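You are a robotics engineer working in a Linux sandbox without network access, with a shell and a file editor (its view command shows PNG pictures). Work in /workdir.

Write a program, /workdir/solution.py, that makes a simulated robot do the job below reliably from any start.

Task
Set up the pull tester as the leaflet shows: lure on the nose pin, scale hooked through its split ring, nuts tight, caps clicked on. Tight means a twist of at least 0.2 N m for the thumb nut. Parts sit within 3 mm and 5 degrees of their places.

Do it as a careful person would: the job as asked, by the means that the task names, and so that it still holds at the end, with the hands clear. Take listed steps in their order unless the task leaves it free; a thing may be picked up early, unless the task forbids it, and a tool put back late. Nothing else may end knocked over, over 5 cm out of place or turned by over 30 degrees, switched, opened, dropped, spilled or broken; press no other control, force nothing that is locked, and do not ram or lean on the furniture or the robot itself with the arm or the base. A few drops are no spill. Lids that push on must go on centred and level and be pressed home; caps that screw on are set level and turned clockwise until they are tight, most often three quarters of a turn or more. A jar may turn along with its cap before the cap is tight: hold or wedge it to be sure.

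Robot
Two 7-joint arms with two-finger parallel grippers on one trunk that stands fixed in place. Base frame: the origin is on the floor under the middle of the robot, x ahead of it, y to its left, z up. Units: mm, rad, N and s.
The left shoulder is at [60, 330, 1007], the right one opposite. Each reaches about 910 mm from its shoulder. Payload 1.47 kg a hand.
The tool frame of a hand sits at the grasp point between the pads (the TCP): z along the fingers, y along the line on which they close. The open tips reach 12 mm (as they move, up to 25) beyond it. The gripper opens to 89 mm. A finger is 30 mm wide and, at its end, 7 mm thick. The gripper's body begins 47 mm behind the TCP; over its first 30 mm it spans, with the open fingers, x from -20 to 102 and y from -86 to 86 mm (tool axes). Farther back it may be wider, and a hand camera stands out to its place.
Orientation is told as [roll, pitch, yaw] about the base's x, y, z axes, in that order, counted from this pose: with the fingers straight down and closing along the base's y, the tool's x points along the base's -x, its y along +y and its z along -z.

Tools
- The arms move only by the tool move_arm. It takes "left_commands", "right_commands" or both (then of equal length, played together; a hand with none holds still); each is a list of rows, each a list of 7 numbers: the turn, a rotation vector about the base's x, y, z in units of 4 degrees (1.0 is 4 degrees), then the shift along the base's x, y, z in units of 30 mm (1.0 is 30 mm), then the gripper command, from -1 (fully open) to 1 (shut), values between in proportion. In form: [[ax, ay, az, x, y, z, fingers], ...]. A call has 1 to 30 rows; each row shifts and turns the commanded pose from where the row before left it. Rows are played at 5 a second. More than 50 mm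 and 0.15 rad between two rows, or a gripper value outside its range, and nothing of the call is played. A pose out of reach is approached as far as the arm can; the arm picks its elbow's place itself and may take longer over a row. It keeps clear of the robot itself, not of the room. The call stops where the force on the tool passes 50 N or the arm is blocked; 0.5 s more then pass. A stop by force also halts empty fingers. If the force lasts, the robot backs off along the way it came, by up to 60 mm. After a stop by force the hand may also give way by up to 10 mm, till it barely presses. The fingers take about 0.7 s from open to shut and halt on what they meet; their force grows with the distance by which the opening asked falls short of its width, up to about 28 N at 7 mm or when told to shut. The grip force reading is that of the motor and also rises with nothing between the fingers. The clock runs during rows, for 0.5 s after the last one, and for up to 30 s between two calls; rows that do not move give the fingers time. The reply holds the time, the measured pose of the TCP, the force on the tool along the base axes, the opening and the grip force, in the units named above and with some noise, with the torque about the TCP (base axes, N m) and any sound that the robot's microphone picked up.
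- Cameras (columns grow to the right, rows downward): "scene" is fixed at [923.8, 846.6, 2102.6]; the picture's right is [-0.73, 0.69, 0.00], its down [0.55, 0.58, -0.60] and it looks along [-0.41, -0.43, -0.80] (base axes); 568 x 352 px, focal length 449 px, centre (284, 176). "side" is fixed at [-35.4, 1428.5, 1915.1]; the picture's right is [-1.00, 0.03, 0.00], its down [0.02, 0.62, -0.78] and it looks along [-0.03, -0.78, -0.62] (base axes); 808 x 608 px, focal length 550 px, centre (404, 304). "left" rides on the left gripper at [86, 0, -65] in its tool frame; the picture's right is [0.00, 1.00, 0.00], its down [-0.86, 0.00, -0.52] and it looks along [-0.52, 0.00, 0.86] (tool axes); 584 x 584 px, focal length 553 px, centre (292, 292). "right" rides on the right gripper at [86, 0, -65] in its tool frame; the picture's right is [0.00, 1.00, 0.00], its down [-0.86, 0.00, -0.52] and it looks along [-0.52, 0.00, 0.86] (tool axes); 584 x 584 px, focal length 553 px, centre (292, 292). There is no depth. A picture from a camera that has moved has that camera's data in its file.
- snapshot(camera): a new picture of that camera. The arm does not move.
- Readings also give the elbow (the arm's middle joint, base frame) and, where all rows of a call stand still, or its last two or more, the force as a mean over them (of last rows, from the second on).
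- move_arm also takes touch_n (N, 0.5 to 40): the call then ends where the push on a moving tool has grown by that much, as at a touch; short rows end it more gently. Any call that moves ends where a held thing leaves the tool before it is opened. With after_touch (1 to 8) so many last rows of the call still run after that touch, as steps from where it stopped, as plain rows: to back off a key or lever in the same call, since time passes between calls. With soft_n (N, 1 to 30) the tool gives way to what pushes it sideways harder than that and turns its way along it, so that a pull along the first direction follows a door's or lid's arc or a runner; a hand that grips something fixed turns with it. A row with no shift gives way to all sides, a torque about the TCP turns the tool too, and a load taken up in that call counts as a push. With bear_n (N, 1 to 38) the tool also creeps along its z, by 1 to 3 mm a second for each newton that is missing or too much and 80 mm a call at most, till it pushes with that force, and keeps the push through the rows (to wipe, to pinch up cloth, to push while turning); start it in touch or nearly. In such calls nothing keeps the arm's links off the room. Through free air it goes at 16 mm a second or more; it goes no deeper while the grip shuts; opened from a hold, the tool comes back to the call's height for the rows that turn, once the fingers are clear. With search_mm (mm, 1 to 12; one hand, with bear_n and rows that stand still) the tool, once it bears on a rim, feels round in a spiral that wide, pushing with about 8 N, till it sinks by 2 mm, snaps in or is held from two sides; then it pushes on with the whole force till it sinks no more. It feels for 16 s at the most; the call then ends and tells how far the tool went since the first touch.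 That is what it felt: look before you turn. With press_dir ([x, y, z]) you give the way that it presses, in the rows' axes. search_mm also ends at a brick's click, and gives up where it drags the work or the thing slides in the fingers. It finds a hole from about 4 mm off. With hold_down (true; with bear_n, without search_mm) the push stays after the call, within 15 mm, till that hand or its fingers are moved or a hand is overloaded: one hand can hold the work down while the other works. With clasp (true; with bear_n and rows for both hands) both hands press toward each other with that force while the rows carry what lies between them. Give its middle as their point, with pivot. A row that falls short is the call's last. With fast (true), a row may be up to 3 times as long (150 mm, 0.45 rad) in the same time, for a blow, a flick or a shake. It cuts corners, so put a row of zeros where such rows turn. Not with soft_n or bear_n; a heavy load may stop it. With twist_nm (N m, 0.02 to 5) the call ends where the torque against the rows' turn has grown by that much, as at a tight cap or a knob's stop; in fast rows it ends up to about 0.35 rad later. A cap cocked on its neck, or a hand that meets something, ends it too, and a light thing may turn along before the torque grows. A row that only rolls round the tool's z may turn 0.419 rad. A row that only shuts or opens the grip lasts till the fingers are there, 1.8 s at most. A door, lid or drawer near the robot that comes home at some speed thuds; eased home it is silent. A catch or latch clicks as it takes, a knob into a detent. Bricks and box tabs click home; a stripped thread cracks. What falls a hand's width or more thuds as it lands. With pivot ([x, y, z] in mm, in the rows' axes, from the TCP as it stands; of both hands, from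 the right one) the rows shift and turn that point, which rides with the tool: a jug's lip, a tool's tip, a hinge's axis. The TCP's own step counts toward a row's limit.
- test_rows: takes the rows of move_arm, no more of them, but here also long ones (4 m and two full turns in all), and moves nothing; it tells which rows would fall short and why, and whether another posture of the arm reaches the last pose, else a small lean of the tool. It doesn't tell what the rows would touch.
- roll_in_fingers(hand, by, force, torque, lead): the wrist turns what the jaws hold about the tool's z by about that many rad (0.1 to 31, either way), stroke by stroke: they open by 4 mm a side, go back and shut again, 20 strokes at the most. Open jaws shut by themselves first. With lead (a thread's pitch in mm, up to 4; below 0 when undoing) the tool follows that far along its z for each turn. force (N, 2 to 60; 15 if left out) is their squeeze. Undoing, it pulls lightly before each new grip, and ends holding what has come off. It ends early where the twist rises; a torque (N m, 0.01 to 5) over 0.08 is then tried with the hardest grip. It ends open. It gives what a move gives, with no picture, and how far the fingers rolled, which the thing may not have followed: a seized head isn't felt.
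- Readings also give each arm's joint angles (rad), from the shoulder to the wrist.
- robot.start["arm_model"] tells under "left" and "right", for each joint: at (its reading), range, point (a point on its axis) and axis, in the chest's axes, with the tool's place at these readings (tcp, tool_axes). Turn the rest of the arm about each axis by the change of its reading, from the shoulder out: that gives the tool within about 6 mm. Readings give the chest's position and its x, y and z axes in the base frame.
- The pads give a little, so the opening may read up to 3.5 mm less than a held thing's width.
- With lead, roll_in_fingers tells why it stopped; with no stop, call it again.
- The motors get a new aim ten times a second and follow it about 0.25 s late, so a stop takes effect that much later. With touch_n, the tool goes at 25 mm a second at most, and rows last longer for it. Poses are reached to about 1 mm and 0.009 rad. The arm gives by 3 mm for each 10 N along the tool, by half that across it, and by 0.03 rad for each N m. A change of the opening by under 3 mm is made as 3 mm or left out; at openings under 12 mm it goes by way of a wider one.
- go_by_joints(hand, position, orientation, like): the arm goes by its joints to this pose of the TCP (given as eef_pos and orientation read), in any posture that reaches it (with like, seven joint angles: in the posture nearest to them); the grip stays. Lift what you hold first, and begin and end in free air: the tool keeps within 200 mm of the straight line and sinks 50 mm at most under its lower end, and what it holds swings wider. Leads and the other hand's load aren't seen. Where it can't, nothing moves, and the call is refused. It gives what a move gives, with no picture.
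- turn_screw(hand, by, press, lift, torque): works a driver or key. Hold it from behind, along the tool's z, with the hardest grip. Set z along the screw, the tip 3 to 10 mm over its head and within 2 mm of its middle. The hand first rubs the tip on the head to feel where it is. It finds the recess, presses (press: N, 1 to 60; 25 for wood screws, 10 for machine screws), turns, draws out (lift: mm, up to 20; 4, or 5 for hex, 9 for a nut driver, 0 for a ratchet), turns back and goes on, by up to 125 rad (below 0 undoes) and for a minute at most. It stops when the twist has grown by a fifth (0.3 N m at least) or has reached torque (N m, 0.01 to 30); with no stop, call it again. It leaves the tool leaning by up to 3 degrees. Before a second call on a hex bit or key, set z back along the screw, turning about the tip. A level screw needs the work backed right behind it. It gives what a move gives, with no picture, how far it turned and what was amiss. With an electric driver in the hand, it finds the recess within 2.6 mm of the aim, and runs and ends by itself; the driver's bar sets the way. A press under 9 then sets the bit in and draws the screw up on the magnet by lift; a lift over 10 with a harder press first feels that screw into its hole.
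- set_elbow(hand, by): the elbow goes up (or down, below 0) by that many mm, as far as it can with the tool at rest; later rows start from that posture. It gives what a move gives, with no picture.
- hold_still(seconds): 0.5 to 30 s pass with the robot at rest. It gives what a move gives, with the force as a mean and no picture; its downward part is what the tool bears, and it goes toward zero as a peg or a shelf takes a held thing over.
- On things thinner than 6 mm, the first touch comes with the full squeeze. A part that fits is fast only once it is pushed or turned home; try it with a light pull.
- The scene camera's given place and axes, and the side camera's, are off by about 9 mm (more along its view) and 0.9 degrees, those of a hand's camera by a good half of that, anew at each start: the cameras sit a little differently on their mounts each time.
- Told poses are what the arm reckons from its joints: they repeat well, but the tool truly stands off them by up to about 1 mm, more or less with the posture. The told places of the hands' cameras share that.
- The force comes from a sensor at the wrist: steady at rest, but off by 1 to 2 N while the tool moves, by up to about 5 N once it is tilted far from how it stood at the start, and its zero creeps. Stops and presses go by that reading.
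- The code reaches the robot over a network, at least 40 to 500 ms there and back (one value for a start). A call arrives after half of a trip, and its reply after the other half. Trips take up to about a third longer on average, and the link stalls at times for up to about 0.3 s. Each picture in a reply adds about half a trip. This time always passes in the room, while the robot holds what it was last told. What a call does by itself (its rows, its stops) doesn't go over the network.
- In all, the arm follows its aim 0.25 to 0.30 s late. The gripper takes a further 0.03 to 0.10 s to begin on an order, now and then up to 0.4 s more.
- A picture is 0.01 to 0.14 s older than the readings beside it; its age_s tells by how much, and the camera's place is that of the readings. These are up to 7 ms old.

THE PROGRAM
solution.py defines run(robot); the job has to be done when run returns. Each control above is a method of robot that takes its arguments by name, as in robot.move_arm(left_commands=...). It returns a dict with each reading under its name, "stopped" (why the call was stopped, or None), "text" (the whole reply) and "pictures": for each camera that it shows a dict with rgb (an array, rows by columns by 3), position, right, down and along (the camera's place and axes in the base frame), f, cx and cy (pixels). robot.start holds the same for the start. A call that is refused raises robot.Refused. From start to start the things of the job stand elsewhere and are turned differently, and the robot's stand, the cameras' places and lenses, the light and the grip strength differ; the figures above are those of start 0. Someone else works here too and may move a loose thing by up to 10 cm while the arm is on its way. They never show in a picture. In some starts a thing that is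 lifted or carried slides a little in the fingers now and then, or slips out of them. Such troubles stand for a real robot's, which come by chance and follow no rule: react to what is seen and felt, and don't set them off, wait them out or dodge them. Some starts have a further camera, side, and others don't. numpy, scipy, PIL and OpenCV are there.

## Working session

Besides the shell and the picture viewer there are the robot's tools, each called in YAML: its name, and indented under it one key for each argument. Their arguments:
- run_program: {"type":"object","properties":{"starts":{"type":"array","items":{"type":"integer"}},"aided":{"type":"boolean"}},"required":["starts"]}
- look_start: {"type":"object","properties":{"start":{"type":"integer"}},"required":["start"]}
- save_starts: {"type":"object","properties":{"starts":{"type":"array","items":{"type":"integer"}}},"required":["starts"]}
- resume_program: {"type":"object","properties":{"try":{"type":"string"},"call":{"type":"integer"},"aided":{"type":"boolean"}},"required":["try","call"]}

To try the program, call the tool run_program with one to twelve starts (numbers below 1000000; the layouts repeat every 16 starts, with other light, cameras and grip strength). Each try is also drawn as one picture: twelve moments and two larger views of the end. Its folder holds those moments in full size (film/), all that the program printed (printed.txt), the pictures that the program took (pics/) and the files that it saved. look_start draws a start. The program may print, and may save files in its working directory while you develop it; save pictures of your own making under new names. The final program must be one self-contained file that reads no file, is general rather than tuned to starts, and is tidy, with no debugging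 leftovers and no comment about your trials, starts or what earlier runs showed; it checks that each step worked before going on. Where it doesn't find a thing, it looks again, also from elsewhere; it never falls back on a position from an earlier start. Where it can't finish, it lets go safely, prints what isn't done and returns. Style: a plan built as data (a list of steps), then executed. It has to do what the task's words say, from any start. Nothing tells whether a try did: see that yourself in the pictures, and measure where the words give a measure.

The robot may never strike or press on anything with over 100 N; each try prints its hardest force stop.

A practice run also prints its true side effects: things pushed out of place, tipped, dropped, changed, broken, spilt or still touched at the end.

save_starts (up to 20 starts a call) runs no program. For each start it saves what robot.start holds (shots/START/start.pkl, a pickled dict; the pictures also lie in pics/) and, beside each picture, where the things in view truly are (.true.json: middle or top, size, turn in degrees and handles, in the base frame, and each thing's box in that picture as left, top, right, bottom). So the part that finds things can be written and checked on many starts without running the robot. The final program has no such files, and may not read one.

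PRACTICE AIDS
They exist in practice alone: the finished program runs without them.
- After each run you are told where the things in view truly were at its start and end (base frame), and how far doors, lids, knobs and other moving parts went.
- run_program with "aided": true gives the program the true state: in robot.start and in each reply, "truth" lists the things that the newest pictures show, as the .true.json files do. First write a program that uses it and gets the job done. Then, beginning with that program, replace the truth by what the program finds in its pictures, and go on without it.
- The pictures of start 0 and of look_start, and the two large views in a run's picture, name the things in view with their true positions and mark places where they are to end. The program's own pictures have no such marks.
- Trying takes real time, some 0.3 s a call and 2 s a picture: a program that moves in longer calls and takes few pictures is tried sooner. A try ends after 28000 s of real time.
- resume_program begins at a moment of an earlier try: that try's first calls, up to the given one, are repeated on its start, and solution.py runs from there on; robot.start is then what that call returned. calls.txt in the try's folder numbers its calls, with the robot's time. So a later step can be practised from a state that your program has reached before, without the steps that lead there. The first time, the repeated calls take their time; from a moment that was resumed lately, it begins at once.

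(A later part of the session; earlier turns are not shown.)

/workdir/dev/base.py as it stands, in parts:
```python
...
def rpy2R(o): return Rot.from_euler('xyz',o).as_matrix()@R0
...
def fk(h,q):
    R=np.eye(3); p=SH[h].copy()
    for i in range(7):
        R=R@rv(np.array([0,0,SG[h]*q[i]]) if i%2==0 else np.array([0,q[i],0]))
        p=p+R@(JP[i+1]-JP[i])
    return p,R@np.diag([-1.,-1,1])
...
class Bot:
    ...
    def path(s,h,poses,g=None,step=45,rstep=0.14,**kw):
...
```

View /workdir/pics/g_bedL.png

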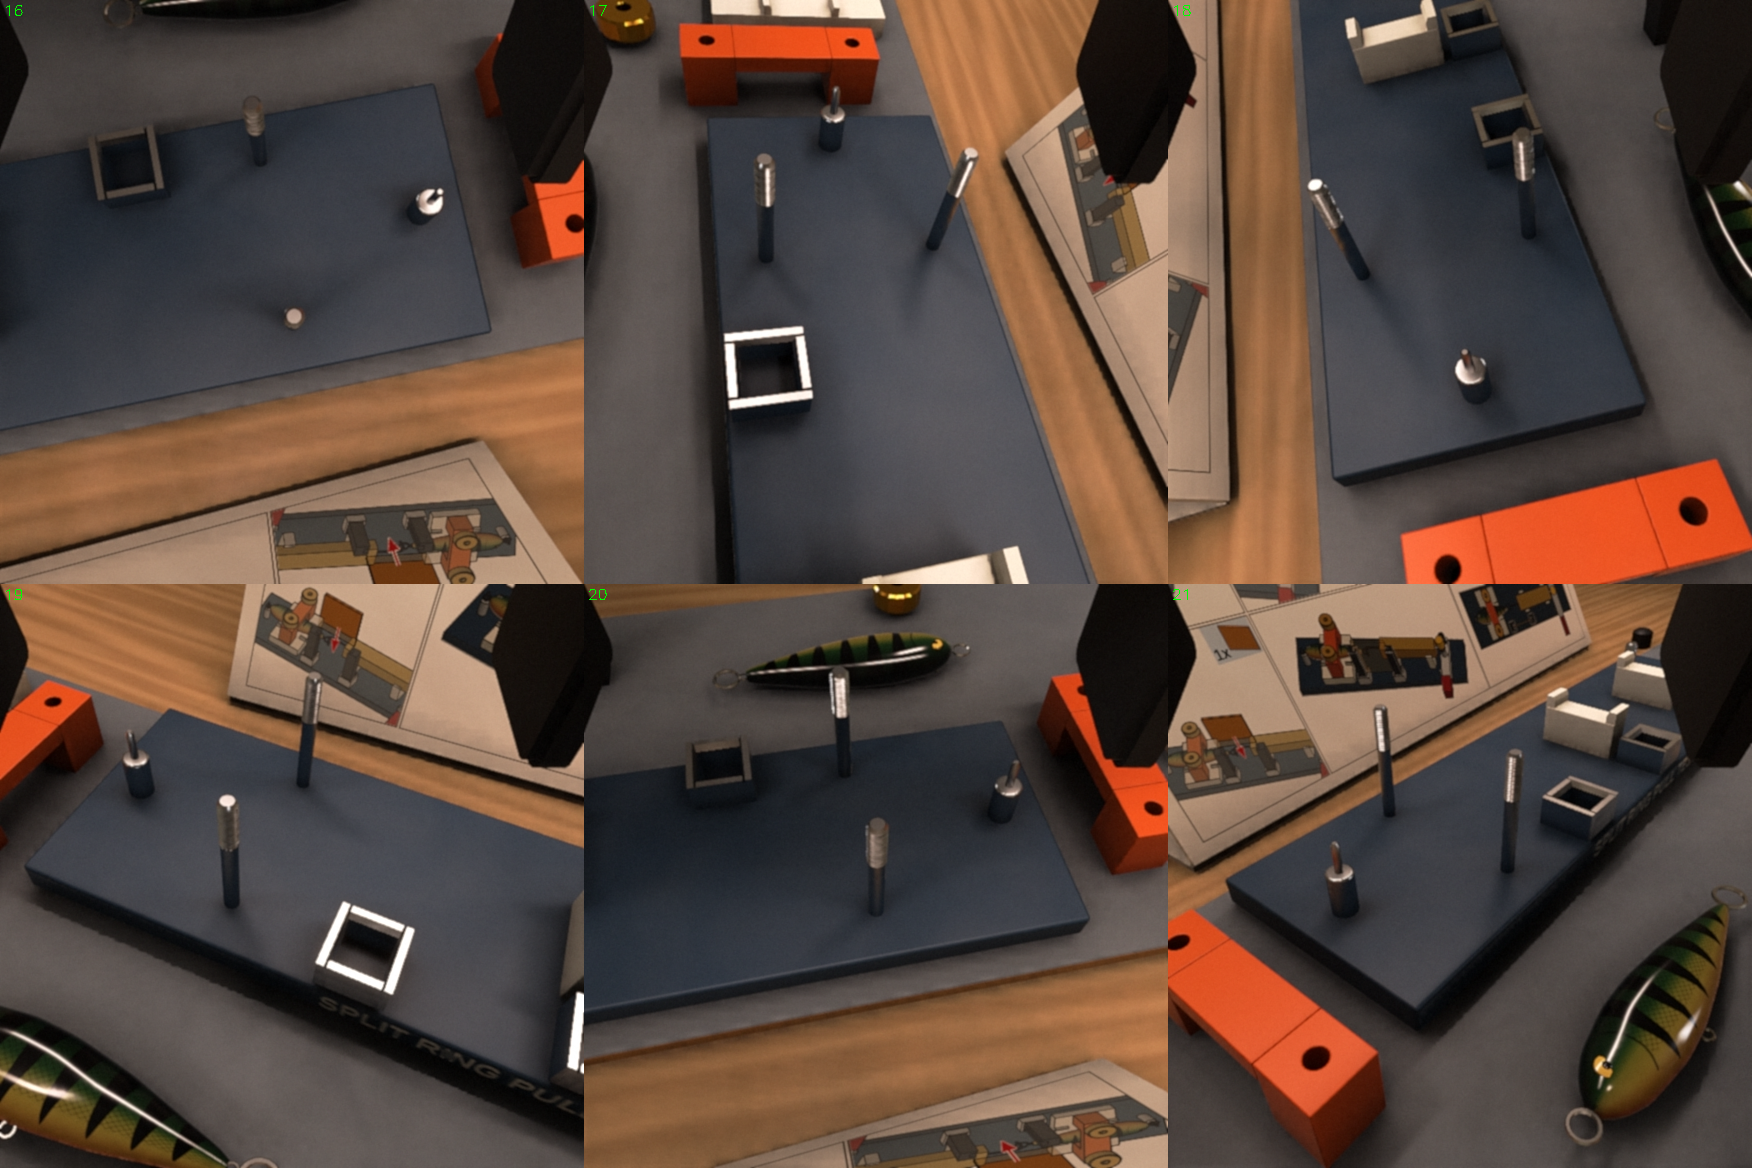

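View /workdir/pics/g_nut.png

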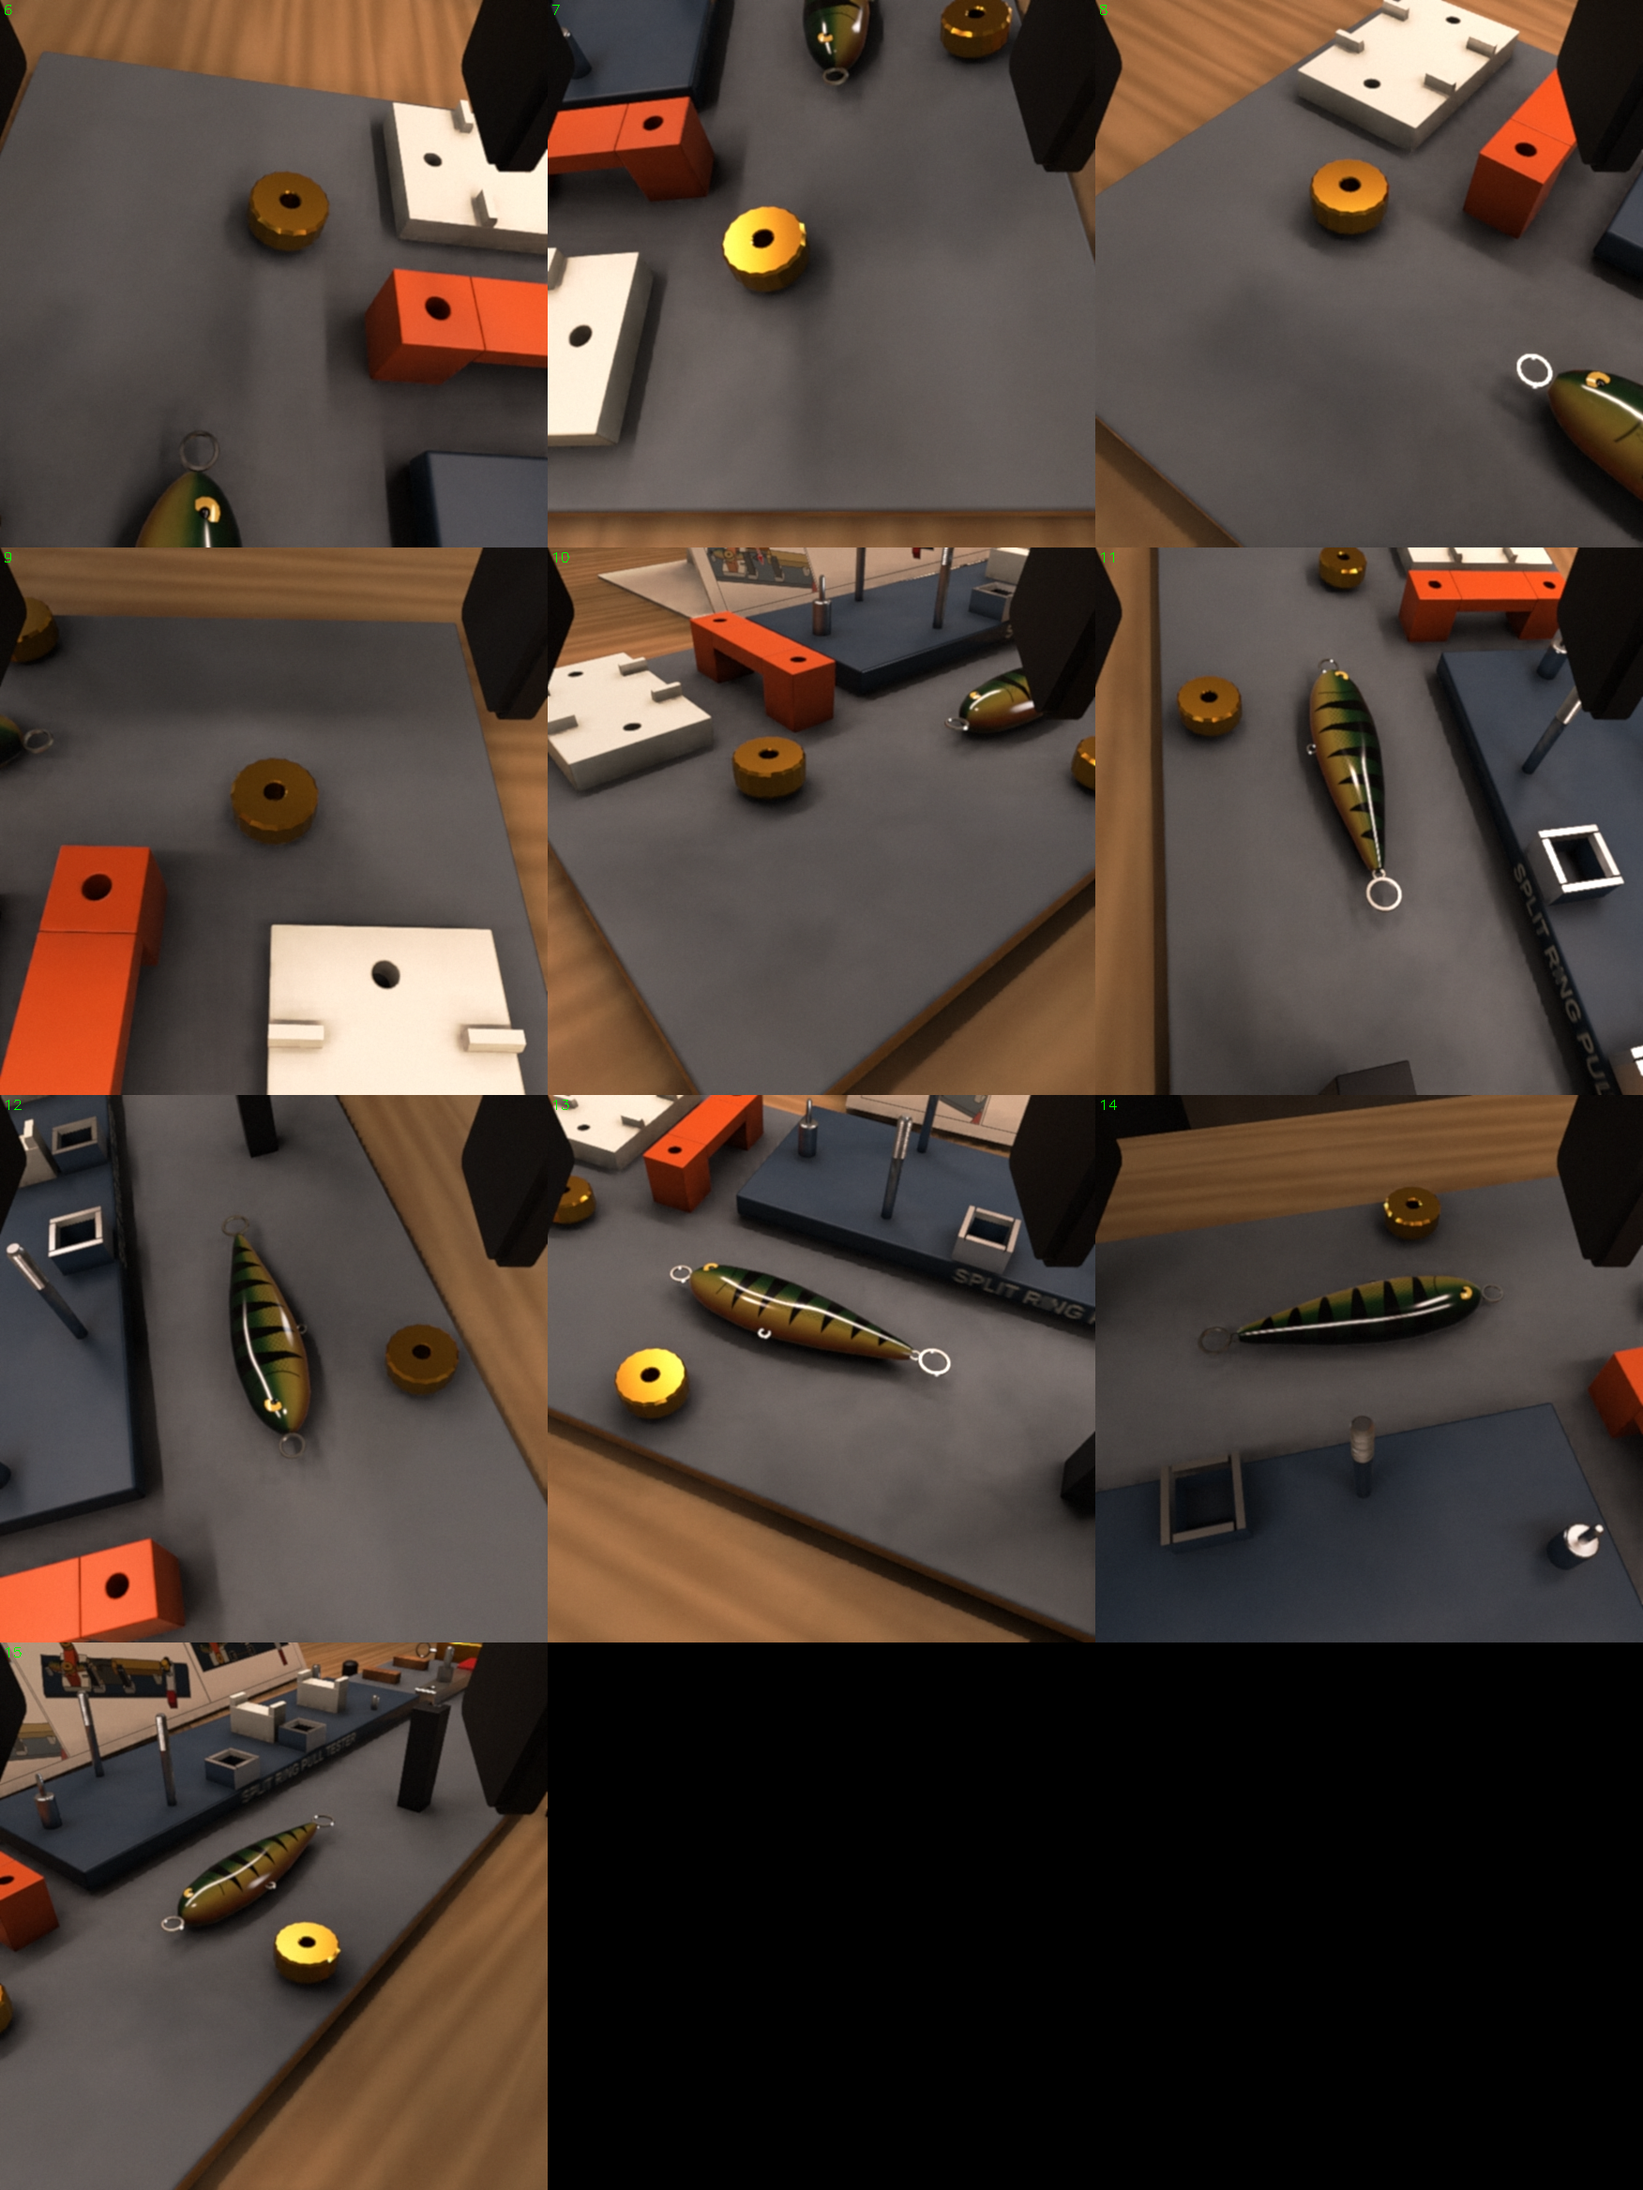

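View /workdir/pics/g_lever.png

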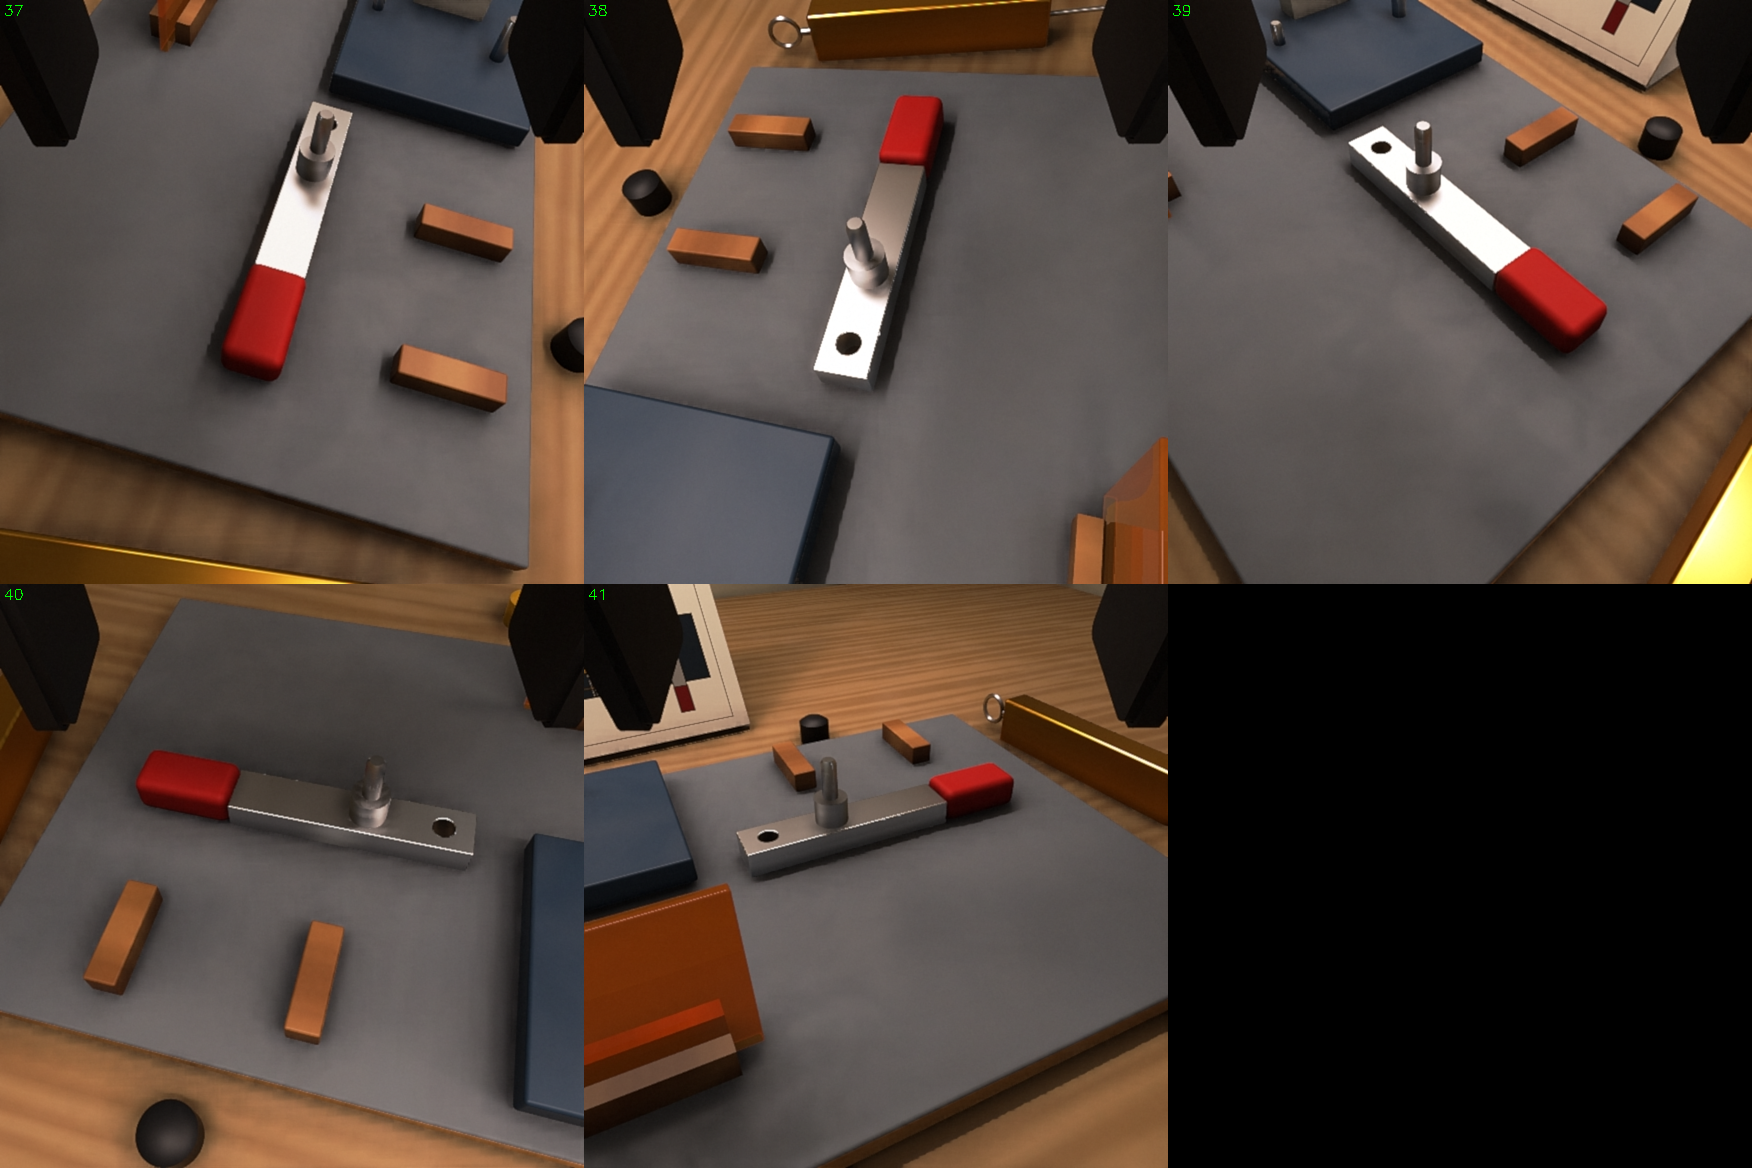

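View /workdir/pics/g_scale.png

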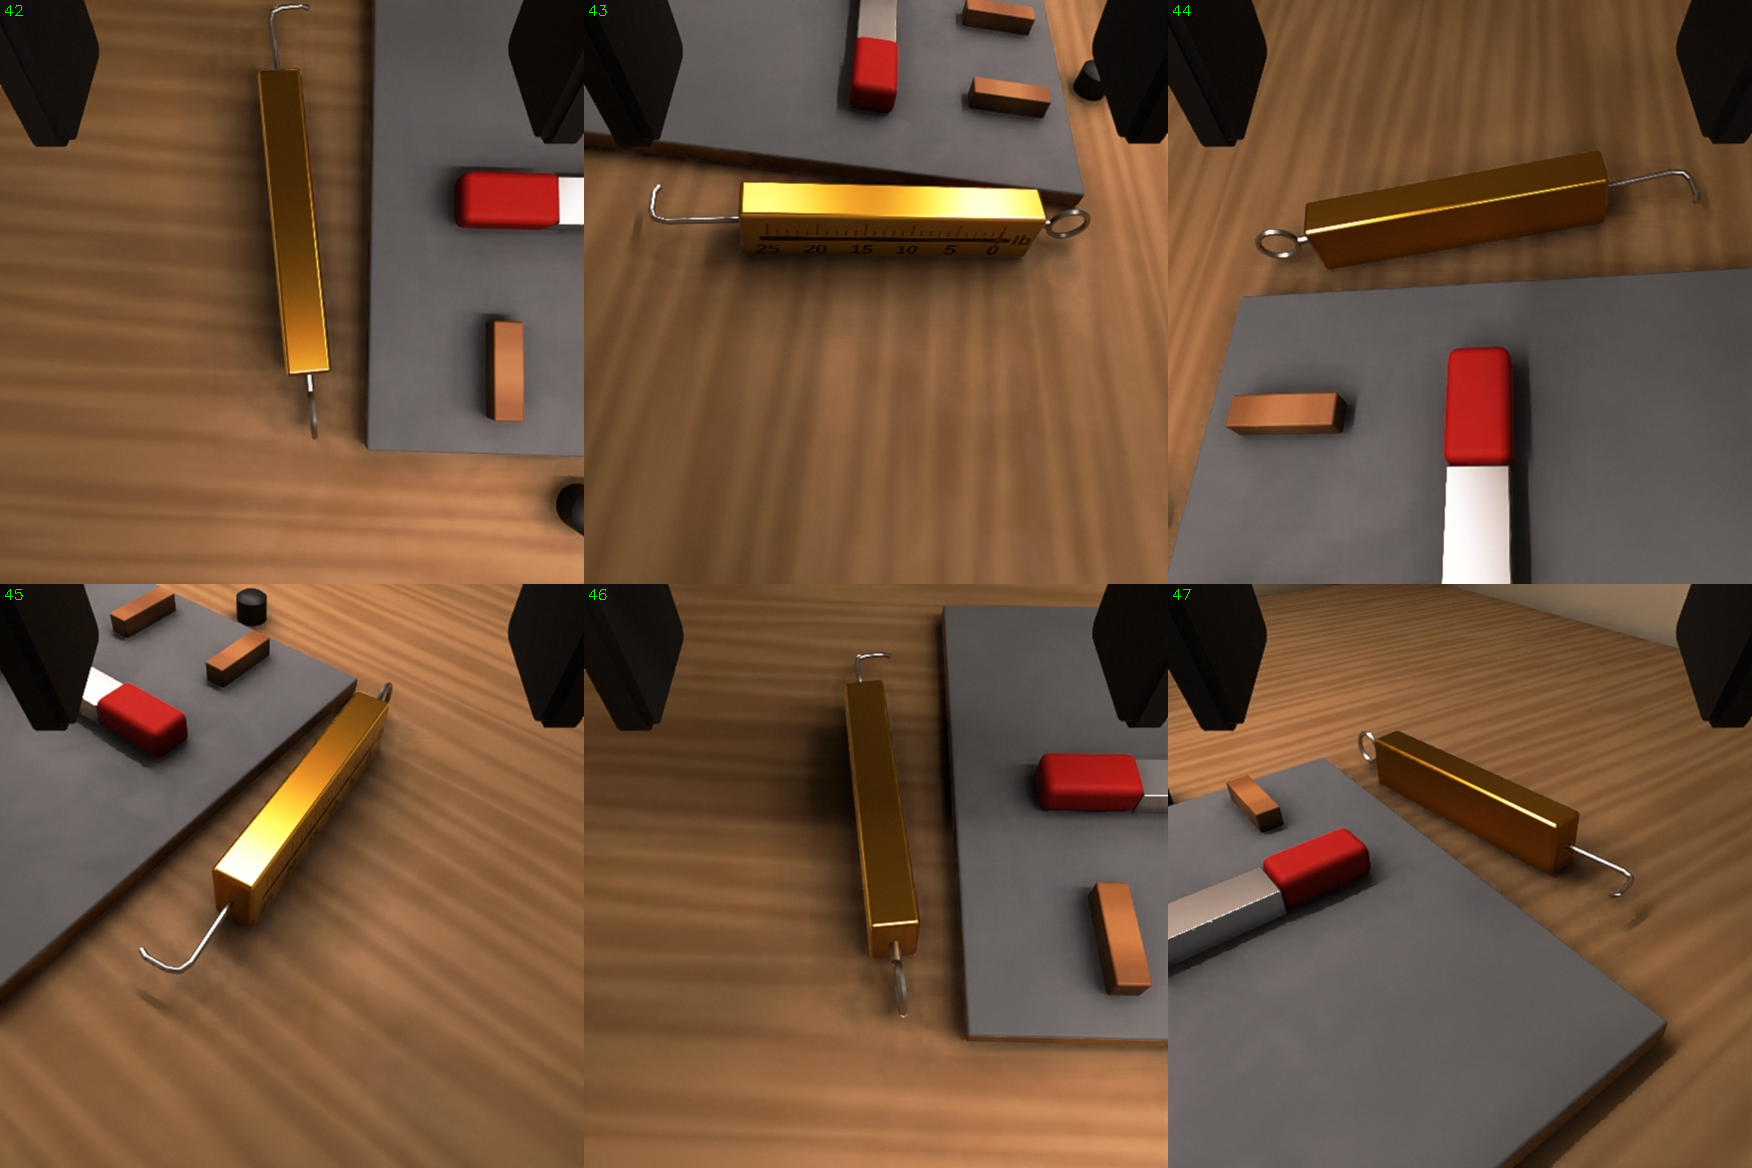

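View /workdir/pics/g_post.png

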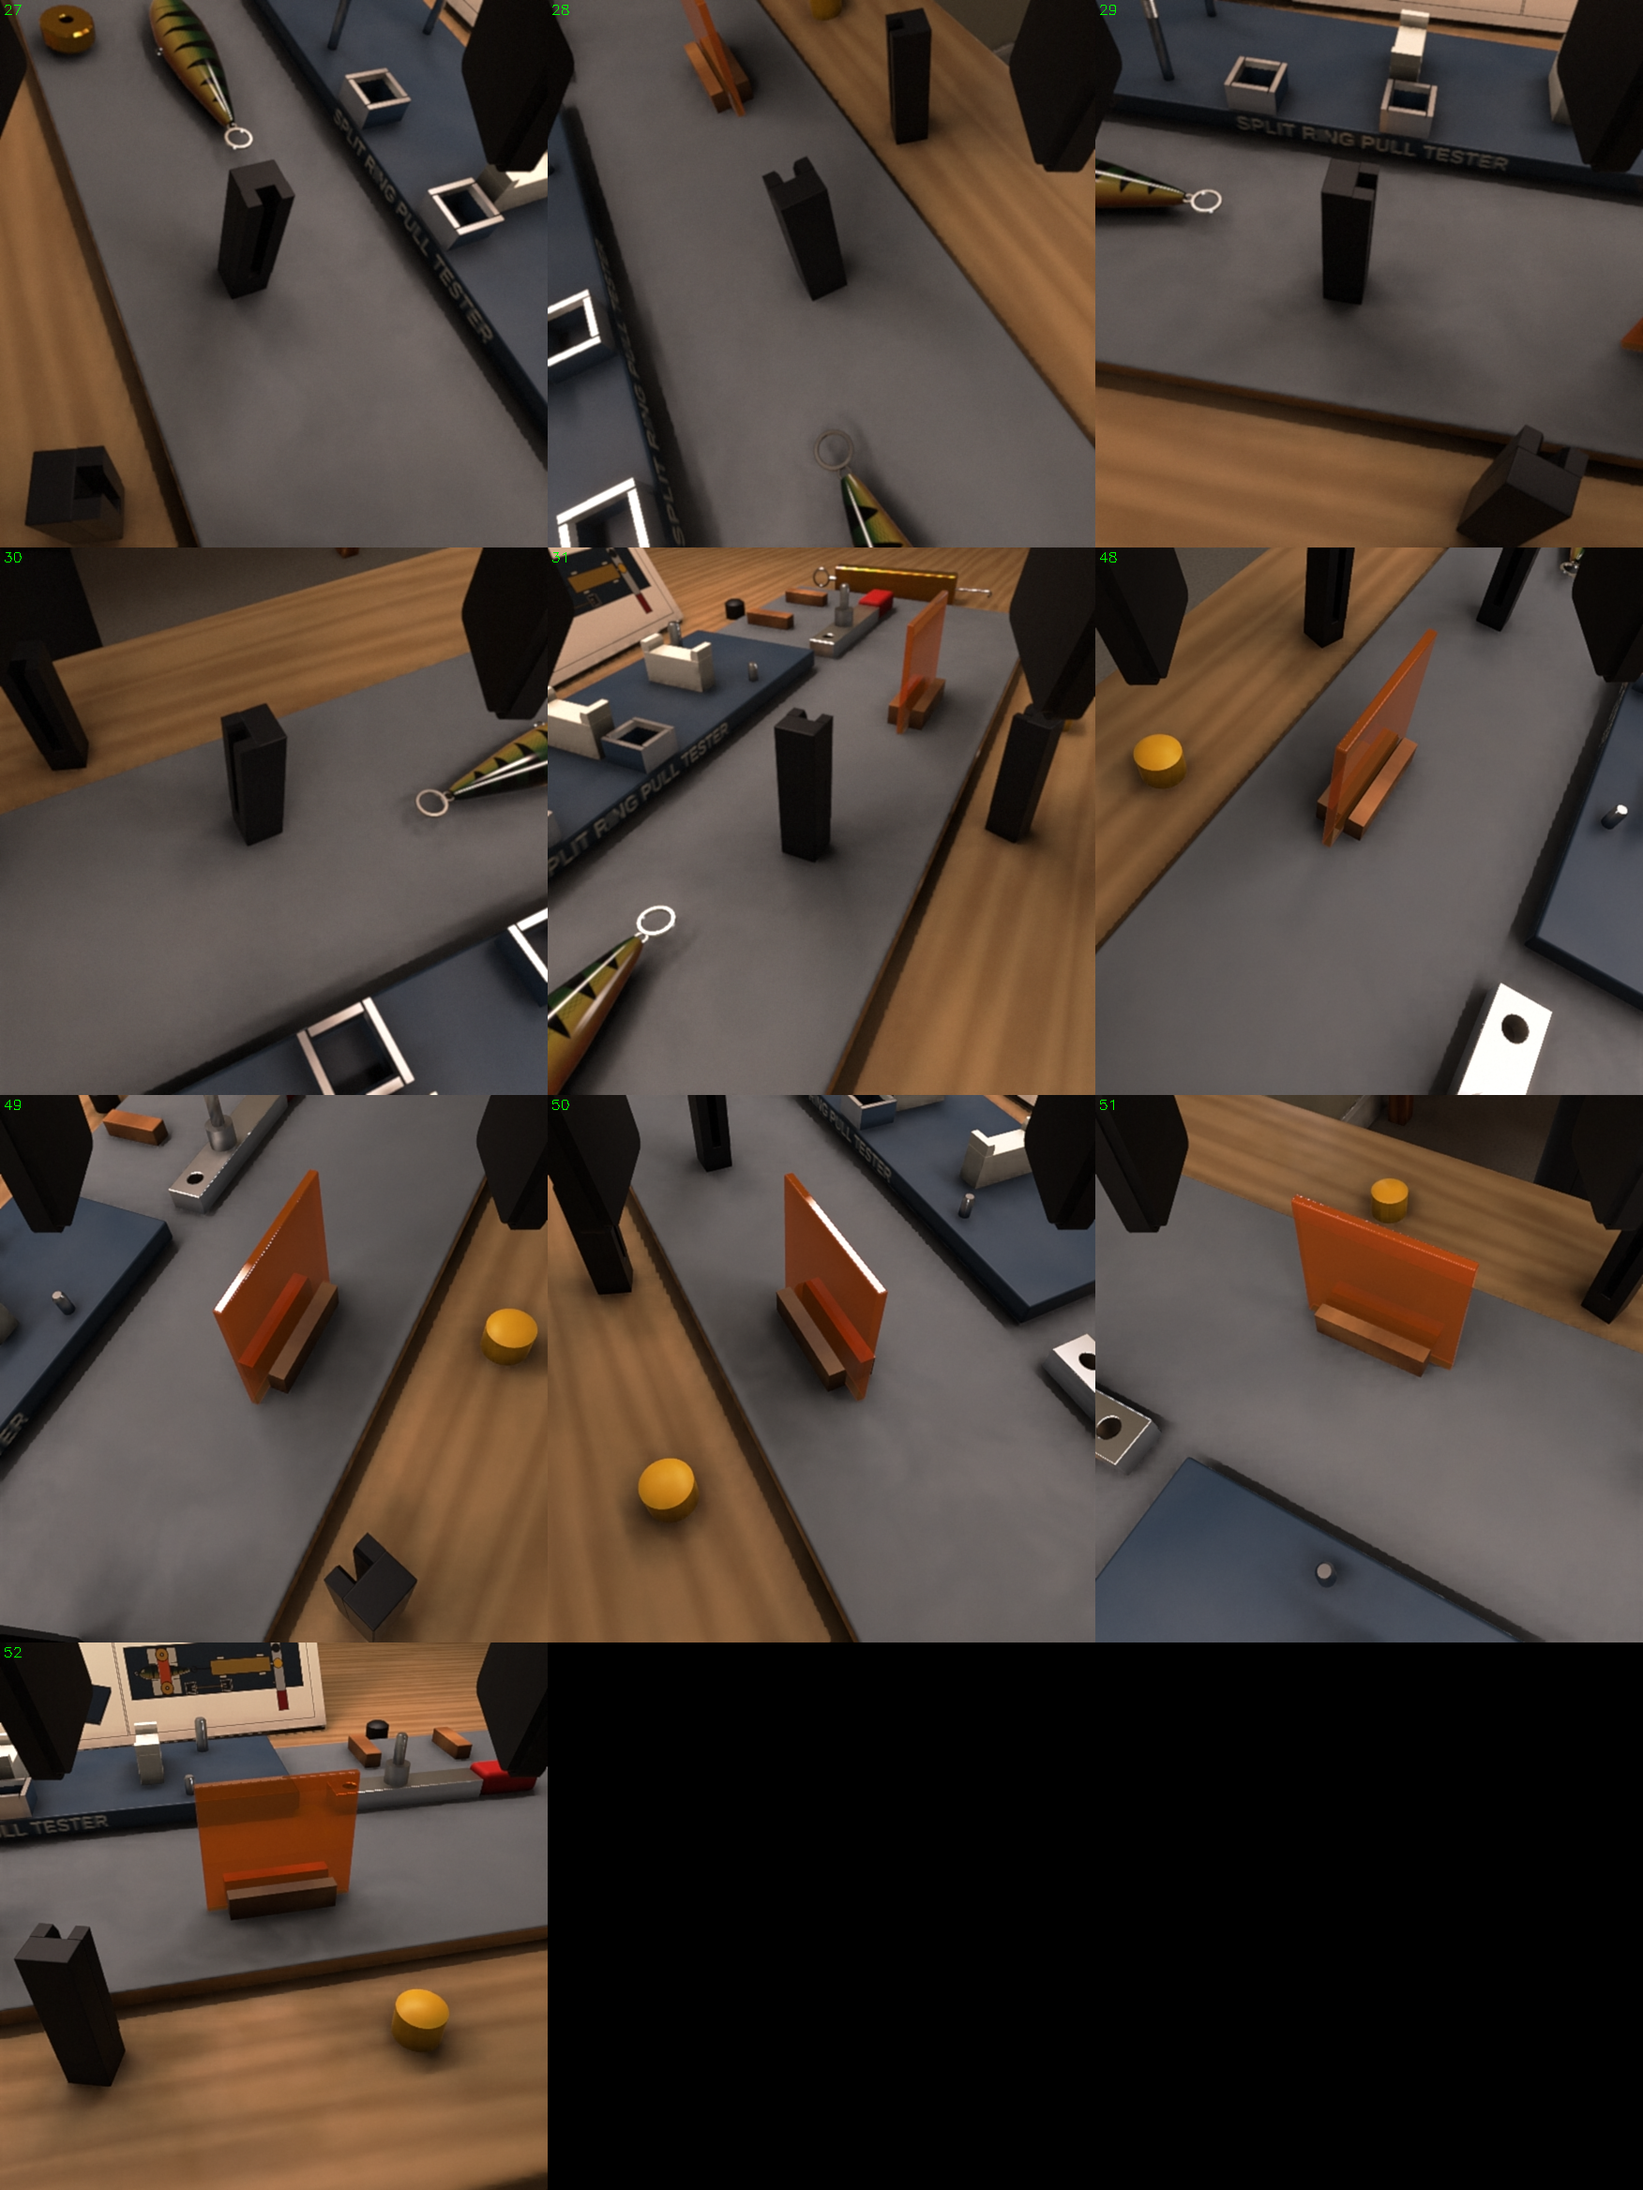

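```bash
mkdir -p /workdir/src /workdir/data; cd /workdir; cp runs/006_start5/log.pkl data/geo5.pkl; cat > src/a_geom.py <<'E'
import itertools
import math

import cv2
import numpy as np
from scipy.spatial import ConvexHull
from scipy.spatial.transform import Rotation

# ---------------------------------------------------------------------------
# Poses: 4 x 4 matrices, mm and rad
# ---------------------------------------------------------------------------

EX, EY, EZ = np.eye(3)
PI = math.pi


def unit(v):
    v = np.asarray(v, float)
    return v / np.maximum(np.linalg.norm(v, axis=-1, keepdims=True), 1e-12)


def norm(v):
    return np.linalg.norm(v, axis=-1)


def rot(vector):
    return Rotation.from_rotvec(np.asarray(vector, float)).as_matrix()


def rotvec(R):
    return Rotation.from_matrix(R).as_rotvec()


def pose(p=(0, 0, 0), R=np.eye(3)):
    p, R = np.asarray(p, float), np.asarray(R, float)
    T = np.zeros(np.broadcast_shapes(p.shape[:-1], R.shape[:-2]) + (4, 4))
    T[..., :3, :3], T[..., :3, 3], T[..., 3, 3] = R, p, 1
    return T


def inv(T):
    Rt = np.swapaxes(T[..., :3, :3], -1, -2)
    return pose(-(Rt @ T[..., :3, 3:])[..., 0], Rt)


def apply(T, points):
    points = np.asarray(points, float)
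    if points.ndim == 1:
        return T[..., :3, :3] @ points + T[..., :3, 3]
    return points @ np.swapaxes(T[..., :3, :3], -1, -2) + T[..., None, :3, 3]


def shifted(T, d):
    return pose(d) @ T


def turned(T, vector, about):
    """T turned by a rotation vector about a point, both in the base frame."""
    R = rot(vector)
    return pose(about - (R @ np.asarray(about, float)[..., None])[..., 0], R) @ T


def stepped(T, step):
    """T moved by six numbers in its own axes: a shift, then a rotation vector."""
    step = np.asarray(step, float)
    return T @ pose(step[..., :3], rot(step[..., 3:]))


def offset(A, B):
    """The six numbers with which stepped() takes A to B."""
    D = inv(A) @ B
    return np.concatenate([D[..., :3, 3], rotvec(D[..., :3, :3])], -1)


def swing(a, b):
    """The shortest rotation vector that takes direction a to direction b."""
    axis = np.cross(a, b)
    if norm(axis) < 1e-9:
        axis = np.cross(a, EX if abs(a[0]) < 0.9 else EY)
    return unit(axis) * math.acos(np.clip(unit(a) @ unit(b), -1, 1))


def wrap(angle):
    return (angle + PI) % (2 * PI) - PI


# ---------------------------------------------------------------------------
# Shapes: convex solids, with the edges and the surface that a camera sees
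# ---------------------------------------------------------------------------

class Shape:
    """A rigid body, built up by box(), lathe(), wire() and hole()."""

    def __init__(self, step=2.0):
        self.step = step
        self.solids = []      # (corners, planes, colour)
        self.creases = []     # point, tangent, both faces' normals, weight
        self.rounds = []      # centre, two half axes, axis, taper, weight
        self.patches = []     # (point, normal, area), colour
        self.holes = []

    def spread(self, length, least=1, step=None):
        n = max(least, int(length / (step or self.step) + 0.61))
        return (np.arange(n) + 0.5) / n

    def solid(self, corners, colour):
        planes = ConvexHull(corners).equations
        planes = planes[np.unique(planes.round(3) + 0.0, axis=0, return_index=True)[1]]
        self.solids.append((np.array(corners), planes, colour))

    def box(self, xs, ys, zs, colour, weight=1.0, bevel=0.0):
        low, high = np.sort(np.array([xs, ys, zs], float), axis=1).T
        size, mid, axes = high - low, (high + low) / 2, np.eye(3)
        self.solid(list(itertools.product(*zip(low, high))), colour)
        for i in range(3):
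            j, k = (i + 1) % 3, (i + 2) % 3
            for a, b in itertools.product((-1, 1), repeat=2):
                line = mid + axes[j] * a * (size[j] / 2 - bevel) + axes[k] * b * (size[k] / 2 - bevel)
                for t in self.spread(size[i] - 2 - 2 * bevel) - 0.5:
                    p = line + axes[i] * t * (size[i] - 2 - 2 * bevel)
                    if bevel:
                        self.rounds.append([*p, *axes[j] * bevel, *axes[k] * bevel, *axes[i], 0, weight])
                    else:
                        self.creases.append([*p, *axes[i], *axes[j] * a, *axes[k] * b, weight])
            us, vs = (self.spread(size[m], 1, 2 * self.step) - 0.5 for m in (j, k))
            for a, u, v in itertools.product((-1, 1), us, vs):
                p = mid + size * (axes[i] * a / 2 + axes[j] * u + axes[k] * v)
                self.patches.append(([*p, *axes[i] * a, size[j] * size[k] / len(us) / len(vs)], colour))
        return self

    def lathe(self, centre, profile, colour, axes=np.eye(3), weight=1.0, rims=(0, -1)):
        """A convex body of revolution; profile lists (height, radius) upward along axes[2]."""
        profile, centre = np.array(profile, float), np.array(centre, float)
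        u, v, w = np.array(axes, float)
        sides = np.arange(12) * PI / 6
        self.solid([centre + w * h + r * (u * math.cos(a) + v * math.sin(a))
                    for h, r in profile for a in sides], colour)
        closed = np.vstack([[profile[0, 0], 0], profile, [profile[-1, 0], 0]])
        slopes = np.diff(closed, axis=0)

        def normal(i, a):
            return unit(slopes[i, 0] * (u / (u @ u) * math.cos(a) + v / (v @ v) * math.sin(a))
                        - slopes[i, 1] * w)

        for i, (dh, dr) in enumerate(slopes):
            length = math.hypot(dh, dr)
            if dh > abs(dr) / 2:
                for h, r in closed[i] + self.spread(length)[:, None] * slopes[i]:
                    self.rounds.append([*centre + w * h, *u * r, *v * r, *w, dr / dh / r, weight])
            ts = self.spread(length, 1, 1.5 * self.step)
            for h, r in closed[i] + ts[:, None] * slopes[i]:
                turns = 2 * PI * self.spread(2 * PI * r, 4, 2 * self.step)
                for a in turns:
                    p = centre + w * h + r * (u * math.cos(a) + v * math.sin(a))
                    area = length / len(ts) * PI * r * (norm(u) + norm(v)) / len(turns)
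                    self.patches.append(([*p, *normal(i, a), area], colour))
        for i in np.array(rims, int) % len(profile):
            h, r = profile[i]
            for a in 2 * PI * self.spread(2 * PI * r, 10):
                p = centre + w * h + r * (u * math.cos(a) + v * math.sin(a))
                self.creases.append([*p, *unit(v * math.cos(a) - u * math.sin(a)),
                                     *normal(i, a), *normal(i + 1, a), weight])
        return self

    def wire(self, points, radius, weight=1.0):
        points = np.array(points, float)
        for a, b in zip(points, points[1:]):
            R = rot(swing(EZ, b - a)).T
            for t in self.spread(norm(b - a)):
                self.rounds.append([*a + t * (b - a), *R[0] * radius, *R[1] * radius, *R[2], 0, weight])
        return self

    def ring(self, centre, radius, thickness, weight=1.0):
        turns = np.linspace(0, 2 * PI, 25)
        return self.wire([np.add(centre, radius * np.array([math.cos(a), math.sin(a), 0]))
                          for a in turns], thickness / 2, weight)

    def hole(self, centre, radius, up=1, weight=1.5):
        self.holes.append((np.array(centre, float), radius))
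        for a in 2 * PI * self.spread(2 * PI * radius, 14):
            out = np.array([math.cos(a), math.sin(a), 0])
            self.creases.append([*centre + radius * out, *np.cross(EZ, out), *EZ * up, *EZ * up, weight])
        return self

    def depth(self, points):
        """Each point's distance from each solid, below zero inside it."""
        return np.maximum.reduceat(points @ self.planes[:, :3].T + self.planes[:, 3], self.firsts, axis=-1)

    def done(self):
        """Drops what lies buried between the solids, and packs the rest into arrays."""
        self.planes = np.vstack([planes for _, planes, _ in self.solids])
        self.firsts = np.cumsum([0] + [len(planes) for _, planes, _ in self.solids[:-1]])

        def buried(points):
            return self.depth(points).min(-1) < 0

        creases = np.array(self.creases).reshape(-1, 13)
        p, one, two = creases[:, :3], creases[:, 6:9] * 0.1, creases[:, 9:12] * 0.1
        a, b, outside = buried(p + one - two), buried(p - one + two), buried(p + one + two)
        self.creases = creases[(norm(one - two) == 0) | ~((a & b) | ((a | b) & ~outside))]
        self.rounds = np.array(self.rounds).reshape(-1, 14)
        self.to_round = np.linalg.inv(self.rounds[:, 3:12].reshape(-1, 3, 3))
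        patches = np.array([patch for patch, _ in self.patches])
        colours = np.array([colour for _, colour in self.patches], object)
        for centre, radius in self.holes:
            colours[norm(patches[:, :3] - centre) < radius * 0.8] = 'any'
        free = ~buried(patches[:, :3] + 0.6 * patches[:, 3:6])
        self.patches, self.colours = patches[free], colours[free]
        self.points = np.vstack([c for c, _, _ in self.solids] + [self.rounds[:, :3]])
        self.hull = self.points[ConvexHull(self.points).vertices]
        self.radius = norm(self.hull).max()
        return self

    def hides(self, eye, points):
        """Which points the shape hides from the eye, all in its own frame."""
        rays = unit(eye - points)
        near = norm(np.cross(points, rays)) < self.radius
        hidden = np.zeros(len(points), bool)
        height = points[near] @ self.planes[:, :3].T + self.planes[:, 3] + 0.15
        rate = rays[near] @ self.planes[:, :3].T
        cross = -height / np.where(np.abs(rate) < 1e-9, 1e-9, rate)
        enter = np.maximum.reduceat(np.where(rate < -1e-9, cross, 0.5), self.firsts, axis=1)
        leave = np.minimum.reduceat(np.where(rate < -1e-9, 1e9, cross), self.firsts, axis=1)
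        hidden[near] = ((leave > np.maximum(enter, 0.5)) & (enter < norm(eye - points[near])[:, None])).any(1)
        return hidden

    def edges(self, eye):
        """Points, tangents and weights of the edges that may show; eye in the shape's frame."""
        c, r = self.creases, self.rounds
        rays = unit(eye - c[:, :3])
        facing = np.stack([(c[:, 6:9] * rays).sum(1), (c[:, 9:12] * rays).sum(1)])
        shown = facing.max(0) > 0.08
        points, tangents, weights = [c[:, :3]], [c[:, 3:6]], [c[:, 12] * shown]
        local = np.einsum('ni,nij->nj', eye - r[:, :3], self.to_round)
        cosine = (1 + r[:, 12] * local[:, 2]) / np.hypot(local[:, 0], local[:, 1])
        for side in (-1, 1):
            a = np.arctan2(local[:, 1], local[:, 0]) + side * np.arccos(np.clip(cosine, -1, 1))
            out = r[:, 3:6] * np.cos(a)[:, None] + r[:, 6:9] * np.sin(a)[:, None]
            points.append(r[:, :3] + out)
            tangents.append(unit(r[:, 9:12] + r[:, 12:13] * out))
            weights.append(r[:, 13] * (np.abs(cosine) < 0.97))
        return np.vstack(points), np.vstack(tangents), np.concatenate(weights)
E
cat > dev/meas.py <<'E'
import sys; sys.path.insert(0,'/workdir/src'); sys.path.insert(0,'/workdir/dev')
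from a_geom import *
import pickle
from base import rpy2R
np.set_printoptions(precision=2,suppress=True,linewidth=160)
L=pickle.load(open('/workdir/data/geo5.pkl','rb'))
def camT(pic):
    U,_,Vt=np.linalg.svd(np.stack([pic['right'],pic['down'],pic['along']],1)); return pose(pic['position'],U@Vt)
if __name__=='__main__':
    for h in('left','right'):
        M=[]
        for r in L:
            if r['cam']==h:
                T=pose(r['read'][h+'_eef_pos'],rpy2R(r['read'][h+'_orientation'])); D=inv(T)@camT(r['pic']); M.append([*D[:3,3],*rotvec(D[:3,:3])*1000])
        print(h,np.mean(M,0),np.std(M,0))
E
python3 dev/meas.py
```

```text
left [  86.28    0.07  -65.01 -425.76 -425.98 1528.33] [0.3  0.28 0.28 1.22 1.36 1.34]
right [  86.31    0.1   -64.65 -425.82 -426.03 1528.62] [0.89 0.71 0.24 1.14 1.37 1.07]
```

```bash
cd /workdir; python3 - <<'E'
import sys; sys.path.insert(0,'dev')
from meas import *
from base import fk
for h in('left','right'):
    M=[]
    for r in L:
        if r['cam']==h:
            T=pose(r['read'][h+'_eef_pos'],rpy2R(r['read'][h+'_orientation'])); C=camT(r['pic'])
            p,R=fk(h,r['read'][h+'_joint angles'])
            M.append([*(C[:3,3]-apply(T,[86.3,0,-65])),*(C[:3,3]-apply(pose(p,R),[86.3,0,-65])),*(inv(T)@C)[:3,3]])
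    print(h,np.mean(M,0),np.std(M,0)); print(np.array(M)[:12])
E
```

```text
left [ -0.13   0.02  -0.    -0.15   0.04   0.06  86.28   0.07 -65.01] [0.25 0.32 0.27 0.35 0.48 0.57 0.3  0.28 0.28]
[[ -0.29  -0.29   0.18  -0.29   0.97   0.59  86.11   0.28 -65.29]
 [  0.01   0.45   0.4    0.03   0.2    0.3   85.85  -0.08 -65.39]
 [ -0.22   0.36   0.06   0.35  -0.23   0.65  86.66  -0.2  -65.09]
 [ -0.33  -0.09   0.12  -0.52   0.37   0.02  86.61   0.11 -65.15]
 [ -0.35   0.06   0.74  -0.09  -0.4    0.92  85.95  -0.07 -65.74]
 [ -0.08  -0.48   0.12  -0.52   0.3   -0.36  86.04  -0.43 -65.04]
 [ -0.38   0.16   0.17   0.31  -0.32   0.66  86.13   0.35 -65.22]
 [  0.13   0.45  -0.09   0.17   0.82   0.53  86.75   0.13 -64.89]
 [ -0.27   0.13  -0.31  -0.25   0.7    0.04  86.47   0.28 -64.72]
 [ -0.39  -0.3    0.1   -0.26   0.2    0.28  85.91   0.29 -65.1 ]
 [  0.31   0.81   0.33   0.57   0.54   0.53  86.44   0.82 -65.4 ]
 [ -0.14  -0.47  -0.4   -0.12  -0.31  -1.08  86.79   0.09 -64.61]]
right [ -0.82   0.64  -0.49  -0.78   0.61  -0.44  86.31   0.1  -64.65] [0.23 0.29 0.16 0.31 0.39 0.42 0.89 0.71 0.24]
[[ -0.8    0.3   -0.37  -0.91   0.86   0.57  85.62  -0.63 -64.92]
 [ -0.93   0.74  -0.15  -0.84   0.25  -0.36  85.21   0.51 -64.93]
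 [ -0.9    0.81  -0.55  -0.23   0.71  -0.38  87.43  -0.52 -64.52]
 [ -0.84   0.54  -0.29  -0.81   0.59  -0.87  86.25   1.01 -64.77]
 [ -0.72   0.83  -0.36  -0.69   0.46  -0.29  87.26   0.65 -64.96]
 [ -0.51   1.04  -0.52  -0.96   1.23  -0.66  85.17   0.32 -64.52]
 [ -0.72   0.77  -0.54  -0.48   0.    -0.5   87.22  -0.59 -64.54]
 [ -0.86   0.88  -0.51  -0.78   0.89  -0.27  86.25   1.25 -64.55]
 [ -1.16   0.84  -0.46  -1.22   0.51  -1.21  85.38  -1.1  -64.55]
 [ -1.17   0.59  -0.56  -1.08   0.89  -0.12  87.72   0.03 -64.93]
 [ -1.2   -0.26  -0.32  -1.1   -0.42  -0.43  85.08   0.22 -65.24]
 [ -0.56   0.78  -0.29  -0.57   0.07  -0.82  85.5    0.57 -64.79]]
```

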